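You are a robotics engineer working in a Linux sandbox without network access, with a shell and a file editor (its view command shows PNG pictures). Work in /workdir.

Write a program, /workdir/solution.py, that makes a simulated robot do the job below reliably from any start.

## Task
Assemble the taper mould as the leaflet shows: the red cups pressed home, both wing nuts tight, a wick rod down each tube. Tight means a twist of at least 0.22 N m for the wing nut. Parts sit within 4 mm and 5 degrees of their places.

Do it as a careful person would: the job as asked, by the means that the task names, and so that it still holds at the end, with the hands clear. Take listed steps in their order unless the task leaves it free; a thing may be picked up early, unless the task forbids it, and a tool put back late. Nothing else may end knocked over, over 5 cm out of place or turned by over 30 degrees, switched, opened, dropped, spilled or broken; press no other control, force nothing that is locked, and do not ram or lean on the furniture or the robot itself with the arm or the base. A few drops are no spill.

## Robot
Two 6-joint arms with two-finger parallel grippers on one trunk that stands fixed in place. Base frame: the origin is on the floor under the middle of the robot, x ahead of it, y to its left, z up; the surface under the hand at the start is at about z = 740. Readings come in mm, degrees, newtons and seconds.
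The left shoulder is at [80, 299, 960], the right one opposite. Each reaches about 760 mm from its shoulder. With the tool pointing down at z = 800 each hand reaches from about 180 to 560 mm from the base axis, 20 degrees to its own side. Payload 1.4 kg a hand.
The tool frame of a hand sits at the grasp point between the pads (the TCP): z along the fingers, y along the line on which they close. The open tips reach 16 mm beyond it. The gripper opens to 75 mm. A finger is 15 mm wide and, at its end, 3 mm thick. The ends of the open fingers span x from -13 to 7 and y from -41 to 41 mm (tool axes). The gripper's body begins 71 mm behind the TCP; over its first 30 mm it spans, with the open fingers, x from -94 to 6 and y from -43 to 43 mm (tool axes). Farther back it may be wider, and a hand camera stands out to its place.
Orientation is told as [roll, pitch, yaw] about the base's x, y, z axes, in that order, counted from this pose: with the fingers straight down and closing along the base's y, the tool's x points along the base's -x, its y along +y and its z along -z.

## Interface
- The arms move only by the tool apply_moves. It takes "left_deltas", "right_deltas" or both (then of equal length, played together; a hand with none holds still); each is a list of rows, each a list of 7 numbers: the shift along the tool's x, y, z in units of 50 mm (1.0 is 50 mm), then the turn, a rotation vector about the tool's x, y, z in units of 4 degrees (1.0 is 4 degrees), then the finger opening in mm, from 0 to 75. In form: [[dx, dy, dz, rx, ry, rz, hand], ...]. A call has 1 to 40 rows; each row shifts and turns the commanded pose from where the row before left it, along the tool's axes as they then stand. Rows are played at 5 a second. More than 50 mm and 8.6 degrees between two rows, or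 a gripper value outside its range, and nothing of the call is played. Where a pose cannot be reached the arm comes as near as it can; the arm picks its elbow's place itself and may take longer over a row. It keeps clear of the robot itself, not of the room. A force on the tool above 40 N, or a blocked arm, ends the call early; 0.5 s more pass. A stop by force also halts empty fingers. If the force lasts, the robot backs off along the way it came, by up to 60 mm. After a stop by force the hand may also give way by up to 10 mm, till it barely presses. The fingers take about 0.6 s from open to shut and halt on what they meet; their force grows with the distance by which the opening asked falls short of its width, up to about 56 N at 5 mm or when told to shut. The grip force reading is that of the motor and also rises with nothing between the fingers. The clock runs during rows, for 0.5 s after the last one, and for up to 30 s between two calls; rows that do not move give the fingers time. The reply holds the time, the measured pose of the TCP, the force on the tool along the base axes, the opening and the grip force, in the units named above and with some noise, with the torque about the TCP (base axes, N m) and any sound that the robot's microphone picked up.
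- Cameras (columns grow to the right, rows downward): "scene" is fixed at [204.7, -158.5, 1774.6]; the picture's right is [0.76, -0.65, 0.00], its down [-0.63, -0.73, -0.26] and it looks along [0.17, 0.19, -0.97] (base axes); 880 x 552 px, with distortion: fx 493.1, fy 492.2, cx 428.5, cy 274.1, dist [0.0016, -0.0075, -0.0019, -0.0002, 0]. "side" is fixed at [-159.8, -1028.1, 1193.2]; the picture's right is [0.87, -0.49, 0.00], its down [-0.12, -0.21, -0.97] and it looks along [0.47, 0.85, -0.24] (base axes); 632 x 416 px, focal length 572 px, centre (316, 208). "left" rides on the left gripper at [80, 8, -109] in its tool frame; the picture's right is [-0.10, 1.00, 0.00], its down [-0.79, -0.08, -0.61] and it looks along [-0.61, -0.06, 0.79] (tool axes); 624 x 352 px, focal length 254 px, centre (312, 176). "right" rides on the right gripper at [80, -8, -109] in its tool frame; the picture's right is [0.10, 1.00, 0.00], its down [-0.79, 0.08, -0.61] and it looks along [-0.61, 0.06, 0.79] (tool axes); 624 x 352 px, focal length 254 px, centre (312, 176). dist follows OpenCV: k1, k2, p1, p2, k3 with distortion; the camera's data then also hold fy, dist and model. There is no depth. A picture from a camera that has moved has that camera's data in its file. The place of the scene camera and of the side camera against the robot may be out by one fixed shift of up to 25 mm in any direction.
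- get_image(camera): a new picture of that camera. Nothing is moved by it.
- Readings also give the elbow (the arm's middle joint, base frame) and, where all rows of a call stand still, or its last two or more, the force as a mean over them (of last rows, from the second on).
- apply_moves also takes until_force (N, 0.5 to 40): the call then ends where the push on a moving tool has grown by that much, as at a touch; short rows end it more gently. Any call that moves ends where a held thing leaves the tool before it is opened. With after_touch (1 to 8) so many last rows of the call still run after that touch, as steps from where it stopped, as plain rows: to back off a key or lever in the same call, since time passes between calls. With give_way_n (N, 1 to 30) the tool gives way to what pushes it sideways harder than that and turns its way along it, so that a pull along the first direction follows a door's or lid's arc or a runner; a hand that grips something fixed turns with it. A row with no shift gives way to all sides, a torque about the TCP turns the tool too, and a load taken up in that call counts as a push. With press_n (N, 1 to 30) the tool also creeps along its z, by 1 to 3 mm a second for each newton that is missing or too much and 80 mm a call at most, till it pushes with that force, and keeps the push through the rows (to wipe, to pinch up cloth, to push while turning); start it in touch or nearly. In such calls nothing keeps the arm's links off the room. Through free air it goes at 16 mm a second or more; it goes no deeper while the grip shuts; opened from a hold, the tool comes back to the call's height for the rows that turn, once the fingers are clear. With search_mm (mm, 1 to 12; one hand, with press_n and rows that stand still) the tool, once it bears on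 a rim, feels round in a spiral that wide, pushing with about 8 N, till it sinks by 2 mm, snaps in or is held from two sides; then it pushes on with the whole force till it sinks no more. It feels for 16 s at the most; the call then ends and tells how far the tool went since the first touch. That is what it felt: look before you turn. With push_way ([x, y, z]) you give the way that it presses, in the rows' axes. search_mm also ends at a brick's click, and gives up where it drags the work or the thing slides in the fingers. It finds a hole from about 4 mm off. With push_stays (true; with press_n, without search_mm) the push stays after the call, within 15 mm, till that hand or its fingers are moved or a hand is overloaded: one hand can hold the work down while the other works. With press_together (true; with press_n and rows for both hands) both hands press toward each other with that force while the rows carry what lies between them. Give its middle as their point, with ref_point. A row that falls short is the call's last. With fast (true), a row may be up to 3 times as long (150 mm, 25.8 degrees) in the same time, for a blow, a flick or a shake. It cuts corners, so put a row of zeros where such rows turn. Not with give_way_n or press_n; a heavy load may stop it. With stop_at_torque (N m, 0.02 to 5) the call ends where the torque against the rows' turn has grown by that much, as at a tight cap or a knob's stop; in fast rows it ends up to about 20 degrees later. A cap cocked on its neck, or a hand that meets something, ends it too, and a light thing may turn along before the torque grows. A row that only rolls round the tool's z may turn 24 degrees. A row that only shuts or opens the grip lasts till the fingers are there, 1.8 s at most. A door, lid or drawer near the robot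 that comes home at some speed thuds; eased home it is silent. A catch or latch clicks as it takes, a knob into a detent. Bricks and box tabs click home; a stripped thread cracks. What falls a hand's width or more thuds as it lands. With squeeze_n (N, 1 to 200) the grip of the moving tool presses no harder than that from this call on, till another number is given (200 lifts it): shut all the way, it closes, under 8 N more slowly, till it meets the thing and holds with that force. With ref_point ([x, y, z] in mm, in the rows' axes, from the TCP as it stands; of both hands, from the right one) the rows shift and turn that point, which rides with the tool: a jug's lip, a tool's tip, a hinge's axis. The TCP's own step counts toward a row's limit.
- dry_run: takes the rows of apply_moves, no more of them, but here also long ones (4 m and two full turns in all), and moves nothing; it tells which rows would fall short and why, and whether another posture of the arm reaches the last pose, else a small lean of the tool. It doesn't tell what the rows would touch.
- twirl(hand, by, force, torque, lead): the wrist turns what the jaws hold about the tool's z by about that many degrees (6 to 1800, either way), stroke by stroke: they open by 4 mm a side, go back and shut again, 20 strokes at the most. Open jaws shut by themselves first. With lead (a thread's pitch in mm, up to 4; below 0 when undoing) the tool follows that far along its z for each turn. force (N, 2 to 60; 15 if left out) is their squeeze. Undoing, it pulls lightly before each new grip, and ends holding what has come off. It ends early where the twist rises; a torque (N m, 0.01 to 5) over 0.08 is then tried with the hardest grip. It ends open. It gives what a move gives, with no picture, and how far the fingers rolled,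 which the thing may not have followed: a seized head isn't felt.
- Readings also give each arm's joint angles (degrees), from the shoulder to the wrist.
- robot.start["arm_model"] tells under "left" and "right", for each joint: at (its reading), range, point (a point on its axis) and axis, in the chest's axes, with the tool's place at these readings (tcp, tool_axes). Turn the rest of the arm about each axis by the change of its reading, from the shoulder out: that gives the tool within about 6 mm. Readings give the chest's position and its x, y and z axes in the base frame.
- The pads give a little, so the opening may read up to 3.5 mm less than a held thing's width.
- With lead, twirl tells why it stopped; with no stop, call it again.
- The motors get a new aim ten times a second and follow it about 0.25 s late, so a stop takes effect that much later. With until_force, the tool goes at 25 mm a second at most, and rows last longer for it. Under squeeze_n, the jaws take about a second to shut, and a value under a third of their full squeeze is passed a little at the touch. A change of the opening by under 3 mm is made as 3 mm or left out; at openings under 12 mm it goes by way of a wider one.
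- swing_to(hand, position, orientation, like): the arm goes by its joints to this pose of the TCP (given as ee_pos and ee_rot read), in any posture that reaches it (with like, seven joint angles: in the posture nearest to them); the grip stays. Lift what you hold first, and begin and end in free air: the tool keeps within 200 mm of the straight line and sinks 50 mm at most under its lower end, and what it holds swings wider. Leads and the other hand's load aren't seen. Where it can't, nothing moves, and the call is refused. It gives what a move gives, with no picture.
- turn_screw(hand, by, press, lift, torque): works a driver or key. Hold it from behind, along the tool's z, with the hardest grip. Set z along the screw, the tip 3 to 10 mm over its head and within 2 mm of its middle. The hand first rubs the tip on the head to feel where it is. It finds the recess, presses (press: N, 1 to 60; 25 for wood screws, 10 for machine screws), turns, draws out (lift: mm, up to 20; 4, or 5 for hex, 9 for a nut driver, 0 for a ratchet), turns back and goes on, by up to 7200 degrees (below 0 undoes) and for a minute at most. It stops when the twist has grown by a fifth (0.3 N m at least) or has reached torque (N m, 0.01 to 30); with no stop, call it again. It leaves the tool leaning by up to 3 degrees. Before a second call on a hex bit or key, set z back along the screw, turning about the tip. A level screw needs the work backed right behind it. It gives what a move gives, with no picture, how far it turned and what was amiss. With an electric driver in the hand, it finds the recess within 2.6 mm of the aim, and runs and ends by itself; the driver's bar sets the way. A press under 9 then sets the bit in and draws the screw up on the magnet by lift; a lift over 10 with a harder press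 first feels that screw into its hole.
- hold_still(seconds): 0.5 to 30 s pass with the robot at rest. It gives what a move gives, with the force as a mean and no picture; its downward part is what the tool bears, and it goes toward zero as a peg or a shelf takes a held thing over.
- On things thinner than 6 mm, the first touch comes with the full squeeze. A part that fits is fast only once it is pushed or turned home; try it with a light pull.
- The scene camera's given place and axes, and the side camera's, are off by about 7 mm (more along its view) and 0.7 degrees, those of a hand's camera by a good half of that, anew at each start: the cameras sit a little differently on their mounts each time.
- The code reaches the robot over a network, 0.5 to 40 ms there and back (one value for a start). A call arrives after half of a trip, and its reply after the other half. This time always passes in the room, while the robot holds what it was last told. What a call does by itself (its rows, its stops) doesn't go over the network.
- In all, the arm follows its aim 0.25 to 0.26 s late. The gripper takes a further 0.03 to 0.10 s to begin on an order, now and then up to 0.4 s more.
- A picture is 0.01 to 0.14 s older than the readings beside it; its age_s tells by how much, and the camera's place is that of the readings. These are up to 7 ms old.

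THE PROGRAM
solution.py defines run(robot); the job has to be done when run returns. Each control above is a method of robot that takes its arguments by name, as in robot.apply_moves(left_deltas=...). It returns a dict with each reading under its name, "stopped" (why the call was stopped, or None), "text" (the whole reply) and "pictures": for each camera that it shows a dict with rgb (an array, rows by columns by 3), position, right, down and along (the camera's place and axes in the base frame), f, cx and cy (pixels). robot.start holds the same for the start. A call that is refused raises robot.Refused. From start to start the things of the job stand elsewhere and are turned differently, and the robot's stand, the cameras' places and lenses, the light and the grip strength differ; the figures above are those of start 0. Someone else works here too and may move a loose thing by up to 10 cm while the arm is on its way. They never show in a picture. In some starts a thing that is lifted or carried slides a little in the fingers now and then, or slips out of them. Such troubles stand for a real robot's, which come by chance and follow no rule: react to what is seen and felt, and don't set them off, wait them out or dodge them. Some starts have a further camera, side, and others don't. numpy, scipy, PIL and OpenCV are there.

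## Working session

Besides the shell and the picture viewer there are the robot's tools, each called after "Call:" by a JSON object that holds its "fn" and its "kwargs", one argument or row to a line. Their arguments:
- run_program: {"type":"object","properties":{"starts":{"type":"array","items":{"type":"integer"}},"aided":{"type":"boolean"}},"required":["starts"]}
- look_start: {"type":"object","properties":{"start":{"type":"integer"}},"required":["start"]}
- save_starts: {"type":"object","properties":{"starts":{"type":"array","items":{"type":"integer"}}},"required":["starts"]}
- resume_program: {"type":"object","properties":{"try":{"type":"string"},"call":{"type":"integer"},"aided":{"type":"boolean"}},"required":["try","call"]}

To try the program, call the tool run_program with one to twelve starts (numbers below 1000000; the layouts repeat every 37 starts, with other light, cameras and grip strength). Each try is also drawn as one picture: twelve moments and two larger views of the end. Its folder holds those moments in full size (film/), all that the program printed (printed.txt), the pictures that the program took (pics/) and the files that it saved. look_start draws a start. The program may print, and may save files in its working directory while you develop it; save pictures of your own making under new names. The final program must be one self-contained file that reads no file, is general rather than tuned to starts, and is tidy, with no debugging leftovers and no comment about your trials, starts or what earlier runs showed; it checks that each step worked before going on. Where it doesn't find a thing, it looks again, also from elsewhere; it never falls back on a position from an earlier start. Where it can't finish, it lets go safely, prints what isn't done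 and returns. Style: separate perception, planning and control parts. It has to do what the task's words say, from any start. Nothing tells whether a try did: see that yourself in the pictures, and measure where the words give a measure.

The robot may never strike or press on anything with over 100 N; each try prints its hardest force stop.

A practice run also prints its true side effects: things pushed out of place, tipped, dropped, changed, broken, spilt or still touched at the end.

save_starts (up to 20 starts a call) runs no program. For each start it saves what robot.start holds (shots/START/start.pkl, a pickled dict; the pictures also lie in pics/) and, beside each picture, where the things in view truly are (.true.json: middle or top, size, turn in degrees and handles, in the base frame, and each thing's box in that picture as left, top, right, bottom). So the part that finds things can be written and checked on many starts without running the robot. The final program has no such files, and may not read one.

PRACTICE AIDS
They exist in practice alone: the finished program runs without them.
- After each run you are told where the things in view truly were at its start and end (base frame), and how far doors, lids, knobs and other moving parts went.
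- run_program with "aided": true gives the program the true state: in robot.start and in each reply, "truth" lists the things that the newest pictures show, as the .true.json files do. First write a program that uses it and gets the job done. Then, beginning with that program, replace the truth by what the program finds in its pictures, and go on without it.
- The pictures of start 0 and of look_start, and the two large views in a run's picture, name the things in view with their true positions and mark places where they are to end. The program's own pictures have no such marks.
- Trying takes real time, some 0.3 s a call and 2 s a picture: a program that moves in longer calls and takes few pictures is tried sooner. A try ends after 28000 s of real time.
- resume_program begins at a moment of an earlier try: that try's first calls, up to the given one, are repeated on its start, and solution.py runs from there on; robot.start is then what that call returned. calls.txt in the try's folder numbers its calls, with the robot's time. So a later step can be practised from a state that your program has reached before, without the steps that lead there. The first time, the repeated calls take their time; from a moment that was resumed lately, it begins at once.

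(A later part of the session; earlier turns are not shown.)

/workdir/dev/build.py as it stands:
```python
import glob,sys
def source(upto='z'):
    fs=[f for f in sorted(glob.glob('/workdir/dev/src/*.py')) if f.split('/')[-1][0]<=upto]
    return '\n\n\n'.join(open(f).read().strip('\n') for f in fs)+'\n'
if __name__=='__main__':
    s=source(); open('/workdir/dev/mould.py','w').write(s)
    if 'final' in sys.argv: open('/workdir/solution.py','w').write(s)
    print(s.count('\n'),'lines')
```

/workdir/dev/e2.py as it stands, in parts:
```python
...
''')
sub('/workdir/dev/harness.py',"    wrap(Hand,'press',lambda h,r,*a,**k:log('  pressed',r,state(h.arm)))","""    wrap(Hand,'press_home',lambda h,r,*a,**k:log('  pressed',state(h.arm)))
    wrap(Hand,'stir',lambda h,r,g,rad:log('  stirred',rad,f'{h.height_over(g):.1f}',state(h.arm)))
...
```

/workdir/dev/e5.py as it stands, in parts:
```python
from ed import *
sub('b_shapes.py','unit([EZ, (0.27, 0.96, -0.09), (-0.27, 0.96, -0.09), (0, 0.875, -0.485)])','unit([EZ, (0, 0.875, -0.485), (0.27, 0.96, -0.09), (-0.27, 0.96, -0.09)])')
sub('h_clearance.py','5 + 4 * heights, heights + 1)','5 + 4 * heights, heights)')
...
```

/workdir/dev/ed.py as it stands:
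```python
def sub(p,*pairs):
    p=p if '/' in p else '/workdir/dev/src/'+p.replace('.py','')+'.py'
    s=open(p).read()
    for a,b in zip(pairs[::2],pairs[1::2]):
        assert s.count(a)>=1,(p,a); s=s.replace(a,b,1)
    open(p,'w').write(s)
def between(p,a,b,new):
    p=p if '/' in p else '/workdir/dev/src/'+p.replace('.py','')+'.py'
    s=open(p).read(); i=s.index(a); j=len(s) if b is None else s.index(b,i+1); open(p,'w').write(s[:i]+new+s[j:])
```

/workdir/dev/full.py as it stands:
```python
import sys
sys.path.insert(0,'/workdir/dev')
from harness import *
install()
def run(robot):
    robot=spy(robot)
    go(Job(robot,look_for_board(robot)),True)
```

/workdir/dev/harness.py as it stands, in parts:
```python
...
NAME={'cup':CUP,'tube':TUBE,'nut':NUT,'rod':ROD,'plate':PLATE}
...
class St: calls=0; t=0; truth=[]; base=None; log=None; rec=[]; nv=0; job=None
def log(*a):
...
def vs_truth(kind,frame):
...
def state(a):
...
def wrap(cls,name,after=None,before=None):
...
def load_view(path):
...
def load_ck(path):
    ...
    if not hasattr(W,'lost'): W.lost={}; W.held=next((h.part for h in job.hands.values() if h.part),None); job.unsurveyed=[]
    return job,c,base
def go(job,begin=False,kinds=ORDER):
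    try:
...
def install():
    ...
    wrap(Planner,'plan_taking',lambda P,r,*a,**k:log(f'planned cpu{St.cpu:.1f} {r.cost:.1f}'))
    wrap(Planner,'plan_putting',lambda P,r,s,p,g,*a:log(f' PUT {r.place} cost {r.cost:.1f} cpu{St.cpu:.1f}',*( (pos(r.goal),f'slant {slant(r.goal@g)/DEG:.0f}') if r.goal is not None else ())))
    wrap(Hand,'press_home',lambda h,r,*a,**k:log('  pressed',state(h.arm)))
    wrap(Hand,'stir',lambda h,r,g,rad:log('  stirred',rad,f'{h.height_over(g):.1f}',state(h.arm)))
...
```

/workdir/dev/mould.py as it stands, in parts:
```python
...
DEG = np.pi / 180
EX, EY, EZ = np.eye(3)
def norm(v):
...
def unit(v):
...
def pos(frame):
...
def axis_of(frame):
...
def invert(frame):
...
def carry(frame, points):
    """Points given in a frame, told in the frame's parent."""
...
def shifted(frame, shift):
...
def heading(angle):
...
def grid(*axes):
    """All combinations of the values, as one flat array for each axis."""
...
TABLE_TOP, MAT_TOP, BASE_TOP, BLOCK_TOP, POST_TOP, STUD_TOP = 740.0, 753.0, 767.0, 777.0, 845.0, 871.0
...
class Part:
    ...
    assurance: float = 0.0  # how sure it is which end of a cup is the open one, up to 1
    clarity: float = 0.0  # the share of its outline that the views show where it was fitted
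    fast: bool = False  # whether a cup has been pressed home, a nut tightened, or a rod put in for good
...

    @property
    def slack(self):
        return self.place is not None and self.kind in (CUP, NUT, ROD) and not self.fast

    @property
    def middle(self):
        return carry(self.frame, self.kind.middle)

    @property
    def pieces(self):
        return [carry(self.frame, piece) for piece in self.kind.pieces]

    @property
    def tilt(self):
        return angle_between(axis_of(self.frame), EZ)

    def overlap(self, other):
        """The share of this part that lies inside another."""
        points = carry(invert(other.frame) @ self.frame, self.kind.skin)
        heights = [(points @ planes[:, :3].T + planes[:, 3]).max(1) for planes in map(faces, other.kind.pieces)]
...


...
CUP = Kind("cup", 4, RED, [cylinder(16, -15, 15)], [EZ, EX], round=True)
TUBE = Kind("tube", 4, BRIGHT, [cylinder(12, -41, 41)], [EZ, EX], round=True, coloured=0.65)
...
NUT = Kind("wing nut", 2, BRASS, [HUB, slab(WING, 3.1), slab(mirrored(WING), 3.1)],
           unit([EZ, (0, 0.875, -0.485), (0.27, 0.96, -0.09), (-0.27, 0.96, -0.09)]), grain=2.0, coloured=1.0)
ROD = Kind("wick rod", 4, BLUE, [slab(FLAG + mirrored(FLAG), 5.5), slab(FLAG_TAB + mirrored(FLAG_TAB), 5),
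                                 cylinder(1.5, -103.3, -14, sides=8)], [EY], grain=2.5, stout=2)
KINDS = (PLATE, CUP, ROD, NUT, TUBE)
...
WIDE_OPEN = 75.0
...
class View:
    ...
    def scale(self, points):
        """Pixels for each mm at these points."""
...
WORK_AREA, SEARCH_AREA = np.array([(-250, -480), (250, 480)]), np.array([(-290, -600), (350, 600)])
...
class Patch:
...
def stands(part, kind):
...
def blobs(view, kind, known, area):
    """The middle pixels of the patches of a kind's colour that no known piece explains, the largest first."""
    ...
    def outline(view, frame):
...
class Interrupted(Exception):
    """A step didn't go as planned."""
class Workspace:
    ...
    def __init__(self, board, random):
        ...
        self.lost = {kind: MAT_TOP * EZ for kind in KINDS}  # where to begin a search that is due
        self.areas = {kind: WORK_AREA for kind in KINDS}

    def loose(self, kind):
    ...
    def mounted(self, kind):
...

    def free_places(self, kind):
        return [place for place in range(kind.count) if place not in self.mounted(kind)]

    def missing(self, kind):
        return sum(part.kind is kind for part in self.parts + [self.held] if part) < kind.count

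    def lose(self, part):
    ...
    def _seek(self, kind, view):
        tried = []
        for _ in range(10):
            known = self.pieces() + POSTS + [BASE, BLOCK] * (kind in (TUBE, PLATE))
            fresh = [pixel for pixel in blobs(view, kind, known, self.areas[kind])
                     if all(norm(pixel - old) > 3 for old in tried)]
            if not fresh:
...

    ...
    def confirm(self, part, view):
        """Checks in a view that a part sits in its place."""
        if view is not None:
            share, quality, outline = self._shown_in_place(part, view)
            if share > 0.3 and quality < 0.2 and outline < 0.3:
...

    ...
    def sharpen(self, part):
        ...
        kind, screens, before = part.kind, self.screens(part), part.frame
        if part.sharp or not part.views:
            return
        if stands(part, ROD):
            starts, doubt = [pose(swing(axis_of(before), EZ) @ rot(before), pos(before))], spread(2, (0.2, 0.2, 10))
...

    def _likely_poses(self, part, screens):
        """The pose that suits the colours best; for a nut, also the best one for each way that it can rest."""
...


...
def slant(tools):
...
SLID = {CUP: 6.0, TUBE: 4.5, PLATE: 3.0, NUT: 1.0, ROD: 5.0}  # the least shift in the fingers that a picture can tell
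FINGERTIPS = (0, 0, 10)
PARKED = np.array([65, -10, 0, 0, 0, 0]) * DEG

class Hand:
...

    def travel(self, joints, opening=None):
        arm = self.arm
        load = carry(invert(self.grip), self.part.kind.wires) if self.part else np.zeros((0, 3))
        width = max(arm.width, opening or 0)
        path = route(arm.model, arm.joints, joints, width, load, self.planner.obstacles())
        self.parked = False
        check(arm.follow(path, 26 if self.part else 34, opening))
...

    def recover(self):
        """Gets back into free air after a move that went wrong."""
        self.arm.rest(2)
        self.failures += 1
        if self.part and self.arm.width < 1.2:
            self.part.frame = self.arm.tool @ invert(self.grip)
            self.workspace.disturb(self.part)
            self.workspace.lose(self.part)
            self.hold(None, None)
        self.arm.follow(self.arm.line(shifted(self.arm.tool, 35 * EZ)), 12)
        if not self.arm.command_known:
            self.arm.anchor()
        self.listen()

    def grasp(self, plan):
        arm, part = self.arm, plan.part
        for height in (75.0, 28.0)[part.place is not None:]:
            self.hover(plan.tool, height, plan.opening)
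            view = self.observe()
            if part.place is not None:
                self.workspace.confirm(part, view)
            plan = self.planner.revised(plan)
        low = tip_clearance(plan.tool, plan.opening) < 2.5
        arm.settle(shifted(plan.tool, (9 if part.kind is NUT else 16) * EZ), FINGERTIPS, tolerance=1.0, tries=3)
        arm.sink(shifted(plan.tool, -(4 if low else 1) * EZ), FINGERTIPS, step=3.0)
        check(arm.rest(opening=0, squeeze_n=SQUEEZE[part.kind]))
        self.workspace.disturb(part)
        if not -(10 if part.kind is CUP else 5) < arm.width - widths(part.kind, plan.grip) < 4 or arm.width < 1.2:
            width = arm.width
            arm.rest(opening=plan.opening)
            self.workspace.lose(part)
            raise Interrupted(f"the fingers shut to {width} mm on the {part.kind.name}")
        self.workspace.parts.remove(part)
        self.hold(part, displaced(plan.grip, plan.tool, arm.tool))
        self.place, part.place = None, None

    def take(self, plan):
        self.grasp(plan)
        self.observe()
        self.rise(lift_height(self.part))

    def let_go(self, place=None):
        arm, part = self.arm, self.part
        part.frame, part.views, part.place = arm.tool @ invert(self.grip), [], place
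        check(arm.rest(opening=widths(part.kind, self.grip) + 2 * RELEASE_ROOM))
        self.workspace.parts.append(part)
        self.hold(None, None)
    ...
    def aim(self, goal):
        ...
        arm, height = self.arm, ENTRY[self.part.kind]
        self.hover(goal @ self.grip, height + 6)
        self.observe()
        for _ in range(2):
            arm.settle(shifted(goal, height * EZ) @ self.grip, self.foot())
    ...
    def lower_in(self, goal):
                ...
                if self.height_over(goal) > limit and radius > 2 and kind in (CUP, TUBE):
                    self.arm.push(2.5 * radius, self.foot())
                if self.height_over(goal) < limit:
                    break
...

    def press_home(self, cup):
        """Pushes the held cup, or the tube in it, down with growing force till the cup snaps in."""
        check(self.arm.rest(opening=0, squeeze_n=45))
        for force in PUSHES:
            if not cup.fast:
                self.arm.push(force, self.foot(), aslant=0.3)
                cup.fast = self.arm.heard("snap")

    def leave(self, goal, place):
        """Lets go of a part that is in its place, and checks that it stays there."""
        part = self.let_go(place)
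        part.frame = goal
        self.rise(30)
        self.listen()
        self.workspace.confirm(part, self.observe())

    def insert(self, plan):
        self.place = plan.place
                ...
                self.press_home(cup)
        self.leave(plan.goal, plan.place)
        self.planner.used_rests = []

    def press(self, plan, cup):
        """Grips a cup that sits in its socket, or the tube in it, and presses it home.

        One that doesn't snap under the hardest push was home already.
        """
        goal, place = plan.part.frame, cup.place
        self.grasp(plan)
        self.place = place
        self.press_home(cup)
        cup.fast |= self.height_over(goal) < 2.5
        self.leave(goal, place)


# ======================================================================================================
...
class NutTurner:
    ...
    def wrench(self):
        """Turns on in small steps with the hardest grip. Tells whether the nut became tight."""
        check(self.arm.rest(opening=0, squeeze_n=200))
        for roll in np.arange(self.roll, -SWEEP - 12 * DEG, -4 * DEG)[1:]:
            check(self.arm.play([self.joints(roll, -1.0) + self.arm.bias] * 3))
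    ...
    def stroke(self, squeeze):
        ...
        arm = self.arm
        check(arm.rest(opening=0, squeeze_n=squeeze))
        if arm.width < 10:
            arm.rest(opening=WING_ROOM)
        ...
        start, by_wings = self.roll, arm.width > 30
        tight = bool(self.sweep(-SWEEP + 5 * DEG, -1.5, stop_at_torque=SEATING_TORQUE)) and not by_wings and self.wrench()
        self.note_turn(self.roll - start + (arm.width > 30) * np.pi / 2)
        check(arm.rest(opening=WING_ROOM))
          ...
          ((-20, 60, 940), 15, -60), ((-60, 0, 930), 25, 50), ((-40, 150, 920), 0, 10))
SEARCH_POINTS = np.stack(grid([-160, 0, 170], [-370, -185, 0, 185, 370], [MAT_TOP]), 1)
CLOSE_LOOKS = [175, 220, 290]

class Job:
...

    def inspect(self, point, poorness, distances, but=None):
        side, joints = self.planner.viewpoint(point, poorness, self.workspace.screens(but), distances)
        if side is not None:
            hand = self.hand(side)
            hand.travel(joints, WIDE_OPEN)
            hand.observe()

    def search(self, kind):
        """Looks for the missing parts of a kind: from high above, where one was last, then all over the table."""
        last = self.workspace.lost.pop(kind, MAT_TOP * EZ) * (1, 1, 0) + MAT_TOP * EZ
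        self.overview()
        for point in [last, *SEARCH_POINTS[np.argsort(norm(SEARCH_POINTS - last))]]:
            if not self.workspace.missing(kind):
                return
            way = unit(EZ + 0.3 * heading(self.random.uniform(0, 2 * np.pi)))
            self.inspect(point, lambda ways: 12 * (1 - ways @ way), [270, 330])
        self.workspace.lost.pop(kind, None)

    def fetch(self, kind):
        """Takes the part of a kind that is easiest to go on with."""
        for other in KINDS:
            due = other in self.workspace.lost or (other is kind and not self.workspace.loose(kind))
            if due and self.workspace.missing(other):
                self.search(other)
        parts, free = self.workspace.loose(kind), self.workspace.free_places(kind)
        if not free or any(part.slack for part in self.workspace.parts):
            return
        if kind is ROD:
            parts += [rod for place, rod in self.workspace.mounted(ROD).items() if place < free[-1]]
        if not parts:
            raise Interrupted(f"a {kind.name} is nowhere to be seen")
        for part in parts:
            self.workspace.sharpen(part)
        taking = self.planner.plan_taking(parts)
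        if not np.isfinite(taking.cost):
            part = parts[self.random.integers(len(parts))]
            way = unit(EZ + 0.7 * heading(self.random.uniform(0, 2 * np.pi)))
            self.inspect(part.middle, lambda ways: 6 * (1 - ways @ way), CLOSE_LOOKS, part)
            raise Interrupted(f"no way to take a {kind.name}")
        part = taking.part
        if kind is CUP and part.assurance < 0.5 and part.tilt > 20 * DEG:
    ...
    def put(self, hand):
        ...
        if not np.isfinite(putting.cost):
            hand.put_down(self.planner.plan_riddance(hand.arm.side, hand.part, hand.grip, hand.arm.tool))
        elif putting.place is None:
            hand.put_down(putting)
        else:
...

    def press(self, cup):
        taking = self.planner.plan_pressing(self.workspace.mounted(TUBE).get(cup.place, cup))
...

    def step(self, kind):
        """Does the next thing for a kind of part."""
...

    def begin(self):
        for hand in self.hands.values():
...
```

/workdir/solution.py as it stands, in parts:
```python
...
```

```bash
cd /workdir/dev; export OMP_NUM_THREADS=1; cp mould.py /tmp/mould_bk.py; (timeout 550 python3 t42.py rod 60 2 > /tmp/r2.txt 2>&1 &) ; sleep 8; python3 - <<'EOF'
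from ed import *
sub('n_hand',
'''FINGERTIPS = (0, 0, 10)
''','''TUBE_SLIDE = 30.0  # how far a tube may slide along its length in the fingers
HOPELESS = 5  # the number of failures at which a grip is given up
FINGERTIPS = (0, 0, 10)
''',
'''    def travel(self, joints, opening=None):
        arm = self.arm
        load = carry(invert(self.grip), self.part.kind.wires) if self.part else np.zeros((0, 3))
        width = max(arm.width, opening or 0)
        path = route(arm.model, arm.joints, joints, width, load, self.planner.obstacles())
''','''    @property
    def leeway(self):
        """How far the held part may stick out beyond where it is thought to be."""
        return TUBE_SLIDE * (self.part.kind is TUBE)

    def load(self):
        """The points that the held part may take up, in the tool's frame."""
        if not self.part:
            return np.zeros((0, 3))
        points = self.part.kind.wires
        return carry(invert(self.grip), points * (1, 1, 1 + self.leeway / abs(points[:, 2]).max()))

    def travel(self, joints, opening=None):
        arm = self.arm
        if not arm.command_known:
            arm.anchor()
        width = max(arm.width, opening or 0)
        path = route(arm.model, arm.joints, joints, width, self.load(), self.planner.obstacles())
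''')
between('n_hand','    def recover(self):','    def take(self, plan)','''    def recover(self):
        """Gets back into free air after a move that went wrong."""
        arm = self.arm
        arm.rest(5)
        self.failures += 1
        if self.part and arm.width < 1.2:
            self.part.frame = arm.tool @ invert(self.grip)
            self.workspace.disturb(self.part)
            self.workspace.lose(self.part)
            self.workspace.doubt(self.part.kind)
            self.hold(None, None)
        if not self.part and arm.opening < arm.width - 1:
            arm.rest(opening=arm.width + 2 * RELEASE_ROOM)
        arm.follow(arm.line(shifted(arm.tool, 35 * EZ)), 12)
        self.listen()

    def shut(self, squeeze):
        """Shuts the fingers and gives their opening. A part that shifts between them may stop the first try."""
        if self.arm.rest(opening=0, squeeze_n=squeeze):
            check(self.arm.rest(4))
        return self.arm.width

    def grasp(self, plan):
        arm, part = self.arm, plan.part
        for height in (75.0, 28.0)[part.place is not None:]:
            self.hover(plan.tool, height, plan.opening)
            view = self.observe()
            if part.place is not None:
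                self.workspace.confirm(part, view)
            plan = self.planner.revised(plan)
        low = part.place is None and tip_clearance(plan.tool, plan.opening) < 2.5
        arm.settle(shifted(plan.tool, (9 if part.kind is NUT else 16) * EZ), FINGERTIPS, tolerance=1.0, tries=3)
        self.workspace.disturb(part)
        arm.sink(shifted(plan.tool, -(4 if low else 1) * EZ), FINGERTIPS, step=3.0)
        width = self.shut(SQUEEZE[part.kind])
        as_meant = -(10 if part.kind is CUP else 5) < width - widths(part.kind, plan.grip) < 4 and width > 1.2
        somehow = part.kind in (NUT, ROD) and not stands(part, ROD) and width > 6
        if not (as_meant or somehow):
            arm.rest(opening=plan.opening)
            self.workspace.lose(part)
            raise Interrupted(f"the fingers shut to {width} mm on the {part.kind.name}")
        self.workspace.parts.remove(part)
        self.hold(part, displaced(plan.grip, plan.tool, arm.tool))
        self.place, part.place, self.failures = part.place, None, 0 if as_meant else HOPELESS

''')
sub('n_hand',
'''        check(arm.rest(opening=widths(part.kind, self.grip) + 2 * RELEASE_ROOM))
''','''        check(arm.rest(opening=max(widths(part.kind, self.grip), arm.width) + 2 * RELEASE_ROOM))
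''',
'''        self.hover(goal @ self.grip, height + 6)
        self.observe()
''','''        self.hover(goal @ self.grip, height + 6 + self.leeway)
        self.observe()
        if self.leeway:
            self.slide(shifted(goal, (height + 4) * EZ) @ self.grip)
''')
between('n_hand','    def press_home(self','    def leave(self','''    def press_home(self, cup):
        """Pushes the held cup, or the tube in it, down with growing force till the cup snaps in."""
        self.shut(45)
        for force in PUSHES:
            stopped = cup.fast or self.arm.push(force, self.foot(), aslant=0.3)
            cup.fast |= self.arm.heard("snap")
            if stopped:
                break

    def holds_back(self, goal):
        """Whether the held part stays in its place under a light pull."""
        self.arm.creep(shifted(goal, np.array([[2], [4], [6], [8]]) * EZ) @ self.grip, self.foot())
        height = self.height_over(goal)
        self.arm.sink(goal @ self.grip, self.foot())
        return height < 3.5

''')
sub('n_hand',
'''        self.leave(plan.goal, plan.place)
        self.planner.used_rests = []
''','''        if self.part.kind is ROD:
            self.part.fast = plan.for_good
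        self.planner.used_rests = []
        self.leave(plan.goal, plan.place)
''',
'''                self.arm.push(2.5 * radius, self.foot())
''','''                check(self.arm.push(2.5 * radius, self.foot()))
''')
between('n_hand','    def press(self, plan, cup)',None,'''    def press(self, plan, cup):
        """Grips a cup that sits in its socket, or the tube in it, and presses it home.

        One that doesn't snap under the hardest push may have been home already.
        """
        goal, place = plan.part.frame, cup.place
        self.grasp(plan)
        self.press_home(cup)
        cup.fast = cup.fast or (self.height_over(goal) < 2.5 and (self.part is not cup or self.holds_back(goal)))
        if not cup.fast:
            raise Interrupted("the cup doesn't go home")
        self.leave(goal, place)
''')
EOF
grep -n "def disturb" -A4 src/g_workspace.py; grep -h "force on the tool passed" -B6 ../runs/025*/log.txt | cut -c1-200 | head -60
```

```text
54:    def disturb(self, part):
55-        """Forgets the pictures so far, as a part may have moved since."""
56-        self.views, part.views, part.sharp = [], [], False
57-
58-    def take_in(self, view):
 317  592 INTERR Trying again: row 1 steps farther than a row can; nothing moved.
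 319  600 checkpoint 319
 319  600 planned cpu0.2 1.3
 319  600 TAKE left tube [132.7 290.9 794. ] tilt 0 err [-0.3 -0.1 -0. ] ttilt 0 tyaw 28 cost 1.3 slant 30 open 40
 321  603   look81 l 0/0 s0 m[-0.  0.  0.] cpu0.1 n=02124
 321  603   revised tube [132.7 290.9 794. ] tilt 0 err [-0.3 -0.1 -0. ] ttilt 0 tyaw 28
 323  606    !! stopped in row 11 (left hand): the force on the tool passed its limit at 40 N (the readings are from after the stop); the commanded pose is now the measured one
 323  606 INTERR Trying again: stopped in row 11 (left hand): the force on the tool passed its limit at 40 N (the readings are from after the stop); the commanded pose is now the measured one.
 325  609    !! stopped in row 5 (left hand): the force on the tool passed its limit at 40 N (the readings are from after the stop); the commanded pose is now the measured one
 326  609 checkpoint 326
 326  609 planned cpu0.2 1.3
 326  609 TAKE left tube [132.7 290.9 794. ] tilt 0 err [-0.3 -0.1 -0. ] ttilt 0 tyaw 28 cost 1.3 slant 30 open 40
 327  612    !! stopped in row 6 (left hand): the force on the tool passed its limit at 47 N (the readings are from after the stop); the commanded pose is now the measured one
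 327  612 INTERR Trying again: stopped in row 6 (left hand): the force on the tool passed its limit at 47 N (the readings are from after the stop); the commanded pose is now the measured one.
 329  615    !! stopped in row 13 (left hand): the force on the tool passed its limit at 42 N (the readings are from after the stop); the commanded pose is now the measured one
 330  616 checkpoint 330
 330  616 planned cpu0.2 1.3
 330  616 TAKE left tube [132.7 290.9 794. ] tilt 0 err [-0.3 -0.1 -0. ] ttilt 0 tyaw 28 cost 1.3 slant 30 open 40
 331  618    !! stopped in row 5 (left hand): the force on the tool passed its limit at 61 N (the readings are from after the stop); the commanded pose is now the measured one
 331  618 INTERR Trying again: stopped in row 5 (left hand): the force on the tool passed its limit at 61 N (the readings are from after the stop); the commanded pose is now the measured one.
```

```bash
cd /workdir/dev; python3 - <<'EOF'
from ed import *
sub('n_hand','''            self.workspace.doubt(self.part.kind)
''','')
sub('g_workspace','''        """Checks in a view that a part sits in its place."""
        if view is not None:''','''        """Checks in a view that a part sits in its place."""
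        part.checked = False
        if view is not None:''',
'''        if part.sharp or not part.views:
            return
''','''        if part.sharp or not part.views or part not in self.parts:
            return
''')
sub('n_hand','''        part.frame, part.views, part.place = arm.tool @ invert(self.grip), [], place
''','''        part.frame, part.views, part.place, part.checked = arm.tool @ invert(self.grip), [], place, False
''')
sub('o_nuts','''        check(arm.rest(opening=0, squeeze_n=squeeze))
        if arm.width < 10:''','''        if self.hand.shut(squeeze) < 10:''',
'''        check(self.arm.rest(opening=0, squeeze_n=200))
''','''        self.hand.shut(200)
''',
'''        tight = bool(self.sweep(-SWEEP + 5 * DEG, -1.5, stop_at_torque=SEATING_TORQUE)) and not by_wings and self.wrench()
''','''        seated = self.sweep(-SWEEP + 5 * DEG, -1.5, stop_at_torque=SEATING_TORQUE)
        tight = bool(seated) and not by_wings and self.wrench()
''')
sub('p_job','''SEARCH_POINTS = np.stack(grid([-160, 0, 170], [-370, -185, 0, 185, 370], [MAT_TOP]), 1)
''','''SEARCH_POINTS = np.stack(grid([-160, 0, 150, 280], [-450, -225, 0, 225, 450], [MAT_TOP]), 1)
''')
between('p_job','    def inspect(self','    def press(self, cup)','''    def inspect(self, point, poorness, distances, but=None):
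        """Looks at a point from the best side that a hand can get to, and gives the view."""
        side, joints = self.planner.viewpoint(point, poorness, self.workspace.screens(but), distances)
        if side is None:
            return None
        hand = self.hand(side)
        hand.travel(joints, WIDE_OPEN)
        return hand.observe()

    def examine(self, part):
        """Takes a close look at a part from some other side."""
        way = unit(EZ + 0.7 * heading(self.random.uniform(0, 2 * np.pi)))
        return self.inspect(part.middle, lambda ways: 6 * (1 - ways @ way), CLOSE_LOOKS, part)

    def search(self, kind):
        """Looks for the missing parts of a kind: from high above, where one was last, then all over the table."""
        last = self.workspace.lost.pop(kind, MAT_TOP * EZ) * (1, 1, 0) + MAT_TOP * EZ
        self.overview()
        for point in [last, *SEARCH_POINTS[np.argsort(norm(SEARCH_POINTS - last))]]:
            if not self.workspace.missing(kind):
                break
            way = unit(EZ + 0.3 * heading(self.random.uniform(0, 2 * np.pi)))
            self.inspect(point, lambda ways: 12 * (1 - ways @ way), [270, 330])
            self.workspace.areas[kind] = SEARCH_AREA
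        self.workspace.lost.pop(kind, None)

    def fetch(self, kind):
        """Takes the part of a kind that is easiest to go on with; a rod that has fallen comes first."""
        for other in KINDS:
            due = other in self.workspace.lost or (other is kind and not self.workspace.loose(kind))
            if due and self.workspace.missing(other):
                self.search(other)
        if not self.workspace.free_places(kind) or self.workspace.slack():
            return
        parts = self.workspace.clearest(kind)
        if not parts:
            raise Interrupted(f"a {kind.name} is nowhere to be seen")
        fallen = [part for part in parts if kind is ROD and not stands(part, ROD)]
        taking = self.planner.plan_taking(fallen) if fallen else Taking()
        if not np.isfinite(taking.cost) and len(fallen) < len(parts):
            taking = self.planner.plan_taking([part for part in parts if part not in fallen])
        if not np.isfinite(taking.cost):
            self.examine(parts[self.random.integers(len(parts))])
            raise Interrupted(f"no way to take a {kind.name}")
        part = taking.part
        if kind is CUP and part.assurance < 0.5 and part.tilt > 20 * DEG:
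            self.inspect(part.middle, lambda ways: 12 * (1 - abs(ways @ axis_of(part.frame))), CLOSE_LOOKS, part)
        else:
            self.hand(taking.side).take(taking)

    def put(self, hand):
        """Puts a held part into its place, or down for a new grip if it has to be or if this grip fails."""
        side, part = hand.arm.side, hand.part
        handicap = 4 * REGRIP_COST * max(hand.failures - (1 if part.kind in (CUP, TUBE, NUT) else 3), 0)
        putting = self.planner.plan_putting(side, part, hand.grip, handicap) if hand.failures < HOPELESS else Putting()
        if not np.isfinite(putting.cost):
            hand.put_down(self.planner.plan_riddance(side, part, hand.grip))
        elif putting.place is None:
            hand.put_down(putting)
        else:
            hand.insert(putting)

''')
between('p_job','    def step(self, kind)','    def begin(self)','''    def move_on(self, rod):
        """Takes a rod that waits in a tube."""
        taking = self.planner.plan_taking([rod])
        if not np.isfinite(taking.cost):
            raise Interrupted("no way to take the rod")
        self.hand(taking.side).take(taking)

    def step(self, kind):
        """Does the next thing for a kind of part."""
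        holders, slack = [hand for hand in self.hands.values() if hand.part], self.workspace.slack()
        unchecked = [part for part in self.workspace.mounted(kind).values() if not part.checked]
        if self.unsurveyed:
            self.survey(self.unsurveyed[0])
            del self.unsurveyed[0]
        elif holders:
            self.put(holders[0])
        elif slack:
            {CUP: self.press, NUT: self.tighten, ROD: self.move_on}[slack[0].kind](slack[0])
        elif unchecked:
            self.workspace.confirm(unchecked[0], self.examine(unchecked[0]))
        else:
            self.fetch(kind)

    def left(self, kind):
        """How many parts of a kind are still to do."""
        return kind.count - sum(part.checked and not part.slack for part in self.workspace.mounted(kind).values())

    def recover(self):
        for hand in self.hands.values():
            if not hand.parked:
                hand.recover()

    def mount(self, kind):
        """Mounts all parts of a kind, and gets clear after each mishap. Tells whether that was done."""
        steps, mishaps = 0, 0
        while self.left(kind) and steps < 40 + 20 * kind.count and mishaps < 20 + 6 * kind.count:
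            steps += 1
            try:
                self.step(kind)
            except Interrupted as mishap:
                print(f"Trying again: {mishap}.")
                mishaps += 1
                self.recover()
        return not self.left(kind)

''')
sub('p_job','''hand.part, hand.grip, hand.arm.tool))
                    hand.park()
                except (Interrupted, self.robot.Refused):''','''hand.part, hand.grip))
                    hand.park()
                except Interrupted:''')
sub('g_workspace','''    def free_places(self, kind):''','''    def slack(self):
        return [part for part in self.parts if part.slack]

    def free_places(self, kind):''',
'''    def _likely_poses(self''','''    def clearest(self, kind):
        """The loose parts of a kind, their poses sharpened. Of too many, the least clear ones are left out."""
        for part in self.loose(kind):
            self.sharpen(part)
        return sorted(self.loose(kind), key=lambda part: -part.clarity)[:len(self.free_places(kind))]

    def _likely_poses(self''')
s=open('harness.py').read()
s=s.replace("    return job,c,base\n","    if not hasattr(W,'areas'): W.areas={k:WORK_AREA for k in KINDS}\n    for p in W.parts:\n        if 'checked' not in p.__dict__ and p.place is not None: p.checked=True; p.fast=p.fast or p.kind is ROD\n    return job,c,base\n")
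open('harness.py','w').write(s)
EOF
cat /tmp/r2.txt; ls ../runs | tail -14
```

```text
30 [ 460 -120] [ -83 -209] dir 115 tilt 90  r45>45(18)#2 r23>23(1)#3 2s
11 [410 -20] [  70 -148] dir -90 tilt 90  r0>0(28)s l45>45(17)#0 r15>15(1)#0 2s
11 [410 -20] [  89 -176] dir -11 tilt 90  r0>0(27)s l45>45(17)#2 l15>15(1)#2 4s
14 [510  30] [ 66 -94] dir -73 tilt 90  r12>12(91)s l52>38(16)#3 l23>23(1)#3 3s
28 [510 -70] [-114 -259] dir 159 tilt 90  r52>38(9)#2 0s
34 [510  80] [-66 -47] dir 54 tilt 90  l12>12(31)s l52>38(17)#2 l30>30(1)#2 3s
14 [510  30] [96  0] dir -86 tilt 90  l48>48(48)s r45>45(18)#0 r30>30(1)#1 3s
3 [510 -20] [-117    9] dir -73 tilt 90  l0>0(29)s r52>38(17)#1 r38>38(2)#2 5s
26 [510  30] [ -66 -142] dir 52 tilt 90  r36>36(96)s l45>45(18)#1 l38>38(2)#1 3s
10 [460  30] [ -66 -110] dir 80 tilt 90  l12>12(29)s l52>38(16)#2 l23>23(1)#3 4s
024_start145
024_start146
025_start111
025_start112
025_start113
025_start114
025_start117
025_start118
025_start119
025_start122
025_start124
025_start127
025_start145
025_start146
```

```bash
cd /workdir/dev; export OMP_NUM_THREADS=1; python3 build.py; cat > t43.py <<'EOF'
"""clarity of loose parts in checkpoints: t43.py kind RUN..."""
import sys,glob; sys.path.insert(0,'/workdir/dev')
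from harness import *
kind=NAME[sys.argv[1]]; nck=int(os.environ.get('N',3))
for run in sys.argv[2:]:
    run,*cks=run.split(':'); d=f'/workdir/runs/{run}'
    allck=sorted(int(os.path.basename(f)[:-4]) for f in glob.glob(d+'/ck/*.pkl'))
    lines=open(d+'/log.txt').read().split('\n')
    if not cks:
        t=[int(l[:4]) for l in lines if 'TAKE' in l and sys.argv[1] in l]
        cks=sorted({max(c for c in allck if c<=x) for x in t})[:nck]
    for c in cks:
        job,_,base=load_ck(f'{d}/ck/{c}.pkl'); W=job.workspace
        v=[int(l.split('look')[1].split()[0]) for l in lines if '  look' in l and int(l[:4])<=int(c)][-1]
        St.truth=sum((load_view(f'{d}/views/{i:03d}.pkl').truth for i in range(max(v-12,0),v+1)),[])
        for p in W.loose(kind): p.sharp=False
        t0=time.time(); W.clearest(kind)
        for p in W.loose(kind): print(run,c,vs_truth(kind,p.frame),f'clar {p.clarity:.2f} scales',[round(float(w.scale(p.middle)),1) for w in p.views],f'{time.time()-t0:.1f}s',flush=True)
EOF
timeout 560 python3 t43.py nut 025_start112:399 025_start114:505 025_start124 025_start111 025_start113 025_start117 025_start118 025_start122 025_start127 2>&1 | cut -c1-170
```

```text
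2724 lines
025_start112 399 nut [ 102.1 -234.5  759.3] tilt 122 err [ 0.1 -0.5 -0.7] ttilt 119 tyaw -168 clar 0.89 scales [1.5, 0.8, 0.8] 0.7s
025_start112 399 nut [-123.3  -26.5  762.2] tilt 1 err [ 0.7 -0.5 -0.8] ttilt 0 tyaw 48 clar 0.96 scales [1.3] 0.7s
025_start114 505 nut [  26.  -197.3  759.7] tilt 118 err [ 0.  -0.3 -0.3] ttilt 119 tyaw -39 clar 0.75 scales [4.4, 1.7, 1.6] 0.7s
025_start114 505 nut [-124.8   34.2  762.5] tilt 2 err [ 0.2 -0.8 -0.5] ttilt 0 tyaw 44 clar 0.98 scales [1.3] 0.7s
025_start111 320 nut [ 102.7 -184.7  759.1] tilt 124 err [-0.3  0.3 -0.9] ttilt 119 tyaw -54 clar 0.81 scales [1.3, 0.9, 0.7] 1.0s
025_start111 320 nut [ -88.5 -251.7  759.5] tilt 118 err [ 0.5 -0.7 -0.5] ttilt 119 tyaw -45 clar 0.86 scales [1.2, 1.2, 0.8] 1.0s
025_start111 338 nut [ 103.6 -184.9  758.3] tilt 123 err [ 0.6  0.1 -1.7] ttilt 119 tyaw -54 clar 0.83 scales [1.3, 0.9, 0.7] 0.5s
025_start111 338 nut [-120.6  -31.   759.9] tilt 119 err [ -0.6  -0.  -34.1] ttilt 115 tyaw -30 clar 0.00 scales [] 0.5s
025_start111 352 nut [ 104.  -185.   758.1] tilt 123 err [ 1.  -0.  -1.9] ttilt 119 tyaw -54 clar 0.82 scales [1.3, 0.9, 0.7] 0.5s
025_start113 305 nut [  37.1 -254.9  760. ] tilt 118 err [-0.9  0.1  0. ] ttilt 119 tyaw 78 clar 0.92 scales [1.0, 1.0, 0.8] 1.0s
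025_start113 305 nut [  12.7 -394.6  747.6] tilt 94 err [-0.3  0.4 -0.4] ttilt 95 tyaw 29 clar 0.76 scales [1.0, 0.7, 0.7] 1.0s
025_start113 320 nut [  37.1 -254.9  760. ] tilt 119 err [-0.9  0.1 -0. ] ttilt 119 tyaw 78 clar 0.94 scales [1.0, 1.0, 0.8] 0.5s
025_start113 326 nut [  37.  -255.   759.9] tilt 123 err [-1.   0.  -0.1] ttilt 119 tyaw 78 clar 0.92 scales [1.0, 1.0, 0.8] 0.8s
025_start113 326 nut [-63.4 -16.3 759.5] tilt 118 err [ 0.6  0.7 -0.5] ttilt 119 tyaw -94 clar 0.80 scales [1.6, 0.6] 0.8s
025_start117 326 nut [ -31.1 -275.3  760. ] tilt 117 err [-0.1  0.7 -0. ] ttilt 119 tyaw -13 clar 0.85 scales [1.2, 1.0, 0.9] 1.0s
025_start117 326 nut [ -83.9 -270.   760.5] tilt 114 err [ 0.1 -1.   0.5] ttilt 119 tyaw -112 clar 0.77 scales [1.5, 1.1, 0.8] 1.0s
025_start117 343 nut [ -83.2 -269.8  760.4] tilt 117 err [ 0.8 -0.8  0.4] ttilt 119 tyaw -112 clar 0.63 scales [1.8, 1.5, 1.1] 0.7s
025_start117 343 nut [-174.  -272.5  754.4] tilt 45 clar 0.28 scales [1.8] 0.7s
025_start117 343 nut [-120.3  119.7  759.9] tilt 119 err [ -1.3   0.7 -31.1] ttilt 118 tyaw -29 clar 0.00 scales [] 0.7s
025_start117 347 nut [ -83.2 -269.9  760.5] tilt 117 err [ 0.8 -0.9  0.5] ttilt 119 tyaw -112 clar 0.65 scales [1.8, 1.5, 1.1] 0.8s
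025_start117 347 nut [-176.3 -271.4  754.7] tilt 47 clar 0.32 scales [1.8] 0.8s
025_start117 347 nut [-116.6  119.8  760. ] tilt 97 err [ 0.4 -1.2 -0. ] ttilt 95 tyaw -32 clar 0.95 scales [1.6] 0.8s
025_start127 305 nut [   4.2 -213.6  760.3] tilt 120 err [ 0.2 -0.6  0.3] ttilt 119 tyaw -115 clar 0.69 scales [1.2, 0.9, 1.1] 1.0s
025_start127 305 nut [  12.  -281.8  758.7] tilt 117 err [-0.  -0.8 -1.3] ttilt 119 tyaw -107 clar 0.82 scales [1.3, 0.9, 0.9] 1.0s
025_start127 310 nut [   3.4 -212.9  761.3] tilt 122 err [-0.6  0.1  1.3] ttilt 119 tyaw -115 clar 0.63 scales [1.3, 1.1, 0.9] 1.0s
025_start127 310 nut [  12.  -281.6  759. ] tilt 116 err [-0.  -0.6 -1. ] ttilt 119 tyaw -107 clar 0.83 scales [1.3, 0.9, 0.9] 1.0s
025_start127 314 nut [   3.6 -212.6  760.4] tilt 102 err [-0.4  0.4  0.4] ttilt 119 tyaw -115 clar 0.63 scales [1.4, 0.9, 1.2] 1.0s
025_start127 314 nut [  11.6 -281.7  758.9] tilt 118 err [-0.4 -0.7 -1.1] ttilt 119 tyaw -107 clar 0.63 scales [1.3, 1.2, 0.9] 1.0s
```

```bash
cd /workdir/dev; export OMP_NUM_THREADS=1; R=$(ls ../runs | grep ^025); for k in cup tube rod plate; do N=1 timeout 280 python3 t43.py $k $R 2>&1 > /tmp/cl_$k.txt; echo $k $(grep -o "clar [0-9.]*" /tmp/cl_$k.txt | cut -d' ' -f2 | sort -n | tr '\n' ' '); done; cat /tmp/r2.txt | tail -n +11
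```

```text
cup 0.59 0.68 0.68 0.69 0.70 0.70 0.72 0.73 0.77 0.77 0.77 0.78 0.78 0.79 0.79 0.79 0.79 0.79 0.80 0.80 0.81 0.81 0.81 0.82 0.83 0.84 0.87 0.88 0.88 0.89 0.89 0.89 0.90 0.90 0.91 0.91 0.92 0.92 0.93 0.94 0.94 0.94 0.95 0.95 0.95 0.96 0.97 0.97
tube 0.17 0.33 0.44 0.57 0.61 0.61 0.69 0.69 0.69 0.74 0.76 0.78 0.83 0.87 0.87 0.90 0.92 0.93 0.94 0.95 0.96 0.96 0.96 0.97 0.97 0.98 0.98 0.98 0.98 0.99 0.99 0.99 0.99 0.99 1.00 1.00 1.00 1.00 1.00 1.00 1.00 1.00 1.00 1.00 1.00 1.00 1.00 1.00 1.00 1.00
rod 0.35 0.39 0.41 0.47 0.50 0.51 0.62 0.71 0.72 0.73 0.79 0.81 0.84 0.85 0.85 0.88 0.90 0.91 0.95 0.95 0.96 0.96 0.98 0.99
plate 0.62 0.63 0.67 0.68 0.69 0.70 0.74 0.74 0.77
32 [510 -70] [ -56 -169] dir 17 tilt 90  r36>36(60)s l0>0(56)s l0>0(56)s l0>0(56)s l0>0(56)s r36>54(45)#0 19s
34 [510  80] [-73  91] dir 31 tilt 90  r48>48(31)s l52>38(18)#1 l38>38(2)#1 4s
29 [510 -20] [  72 -210] dir 108 tilt 90  r0>0(28)s r52>38(18)#0 r23>23(1)#0 3s
4 [510 -20] [104 -22] dir 62 tilt 90  r48>48(81)s l45>45(18)#3 l30>30(1)#3 3s
7 [510  80] [ 104 -211] dir 58 tilt 90  r30>30(31)s l52>38(17)#1 l30>30(2)#1 4s
26 [510  30] [-72  41] dir 57 tilt 90  l12>12(27)s l52>38(16)#3 l23>23(1)#3 5s
27 [ 460 -120] [-107   78] dir 75 tilt 90  r12>12(29)s r52>38(16)#0 r15>15(0)#1 4s
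12 [ 510 -120] [  74 -150] dir 23 tilt 90  r24>24(58)s l0>0(56)s l0>0(56)s r30>60(50)#0 r23>23(2)#0 14s
20 [510 -70] [84 84] dir -81 tilt 90  l48>48(54)s r38>53(41)#0 3s
17 [510 -70] [ 119 -265] dir -83 tilt 90  r24>24(57)s r8>8(21)s r52>38(9)#2 3s
35 [460 -20] [-89  13] dir -118 tilt 90  r48>42(16)#0 r15>15(1)#0 3s
19 [ 460 -120] [-125  -45] dir -80 tilt 90  r38>53(41)#0 2s
26 [510  30] [139 -57] dir -79 tilt 90  FAIL 0s
15 [460 -20] [72 22] dir 127 tilt 90  FAIL 0s
```

```bash
cd /workdir/dev; python3 - <<'EOF'
from ed import *
sub('b_shapes','''    clarity: float = 0.0  #''','''    clarity: float = 1.0  #''',
'''    @property
    def middle(self):
        return carry(self.frame, self.kind.middle)
''','''    @property
    def doubtful(self):
        """A patch of the table's wood may pass for a nut by its colour, but not by its outline."""
        return self.kind is NUT and self.place is None and self.clarity < 0.45

    @property
    def middle(self):
        return carry(self.frame, self.kind.middle)
''')
sub('g_workspace','''        self.areas = {kind: WORK_AREA for kind in KINDS}
''','''        self.sought = None  # the kind that is being searched for
''',
'''sum(part.kind is kind for part in self.parts + [self.held] if part)''','''sum(part.kind is kind and not part.doubtful for part in self.parts + [self.held] if part)''',
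'''        tried = []
        for _ in range(10):''','''        tried, area = [], SEARCH_AREA if kind is self.sought else WORK_AREA
        for _ in range(10):''',
'''blobs(view, kind, known, self.areas[kind])
                     if all''','''blobs(view, kind, known, area) if all''')
between('p_job','    def search(self','    def fetch(self','''    def search(self, kind):
        """Looks for the missing parts of a kind: from high above, where one was last, then all over the table."""
        workspace = self.workspace
        last, workspace.sought = workspace.lost.pop(kind, MAT_TOP * EZ) * (1, 1, 0) + MAT_TOP * EZ, kind
        self.overview()
        for point in [last, *SEARCH_POINTS[np.argsort(norm(SEARCH_POINTS - last))]]:
            workspace.clearest(kind)
            if not workspace.missing(kind):
                break
            way = unit(EZ + 0.3 * heading(self.random.uniform(0, 2 * np.pi)))
            self.inspect(point, lambda ways: 12 * (1 - ways @ way), [270, 330])
        workspace.lost.pop(kind, None)
        workspace.sought = None

''')
s=open('harness.py').read()
s=s.replace("if not hasattr(W,'areas'): W.areas={k:WORK_AREA for k in KINDS}","if not hasattr(W,'sought'): W.sought=None")
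s=s.replace("lambda P,r,s,p,g,*a:log(f' PUT {r.place} cost","lambda P,r,s,p,g,*a:log(f' PUT {r.place}{\"\" if r.for_good else \"w\"} cost")
s=s.replace("    wrap(Hand,'press_home'","    wrap(Planner,'plan_riddance',lambda P,r,s,p,g:log(f' RIDDANCE cost {r.cost:.1f}',pos(r.goal),f'slant {slant(r.goal@g)/DEG:.0f}'))\n    wrap(Hand,'holds_back',lambda h,r,g:log('  holds back',r,state(h.arm)))\n    wrap(Hand,'press_home'")
open('harness.py','w').write(s)
EOF
python3 build.py; awk 'length>120' mould.py; cat > undefined.py <<'EOF'
"""names used but never defined / defined but never used in mould.py"""
import ast,builtins,sys,re
src=open(sys.argv[1] if len(sys.argv)>1 else '/workdir/dev/mould.py').read(); T=ast.parse(src)
st=set(dir(builtins)); ld=set(); at=set(); ats=set()
for n in ast.walk(T):
    if isinstance(n,ast.Name): (st if not isinstance(n.ctx,ast.Load) else ld).add(n.id)
    elif isinstance(n,(ast.FunctionDef,ast.ClassDef)): st.add(n.name)
    elif isinstance(n,ast.arg): st.add(n.arg)
    elif isinstance(n,ast.alias): st.add((n.asname or n.name).split('.')[0])
    elif isinstance(n,ast.ExceptHandler) and n.name: st.add(n.name)
    elif isinstance(n,ast.Attribute): (at if isinstance(n.ctx,ast.Load) else ats).add(n.attr)
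print('undefined',sorted(ld-st)); print('unused',sorted(x for x in (st-set(dir(builtins)))|ats if x not in ld and x not in at and not x.startswith('__')))
EOF
python3 undefined.py; cp full.py ../solution.py; cat /tmp/r2.txt | tail -n +25
```

```text
2730 lines
undefined []
unused ['_', 'grip_force']
10 [460  30] [ 67 134] dir -51 tilt 90  l15>15(30)s r52>38(16)#1 r38>38(3)#2 3s
30 [ 460 -120] [137 -68] dir -60 tilt 90  r12>12(20)s r52>38(8)#2 2s
17 [510 -70] [103 -50] dir -136 tilt 90  r36>36(56)s r37>53(41)#0 4s
5 [ 460 -120] [-87  58] dir 115 tilt 90  l36>54(16)#2 r23>23(1)#2 2s
31 [410 -70] [-110  116] dir -149 tilt 90  l0>0(50)s l36>54(31)#0 r15>15(1)#0 5s
7 [510  80] [  87 -244] dir -139 tilt 90  r24>24(28)s r52>38(17)#0 r45>45(3)#1 4s
23 [510 -70] [-96 -86] dir 122 tilt 90  r52>38(10)#3 0s
12 [ 510 -120] [ 71 142] dir -40 tilt 90  FAIL 0s
31 [410 -70] [ -63 -179] dir -50 tilt 90  r0>0(30)s l45>45(17)#1 r15>15(1)#2 4s
31 [410 -70] [ -69 -262] dir 30 tilt 90  r0>0(27)s l45>45(17)#3 l15>15(1)#3 5s
```

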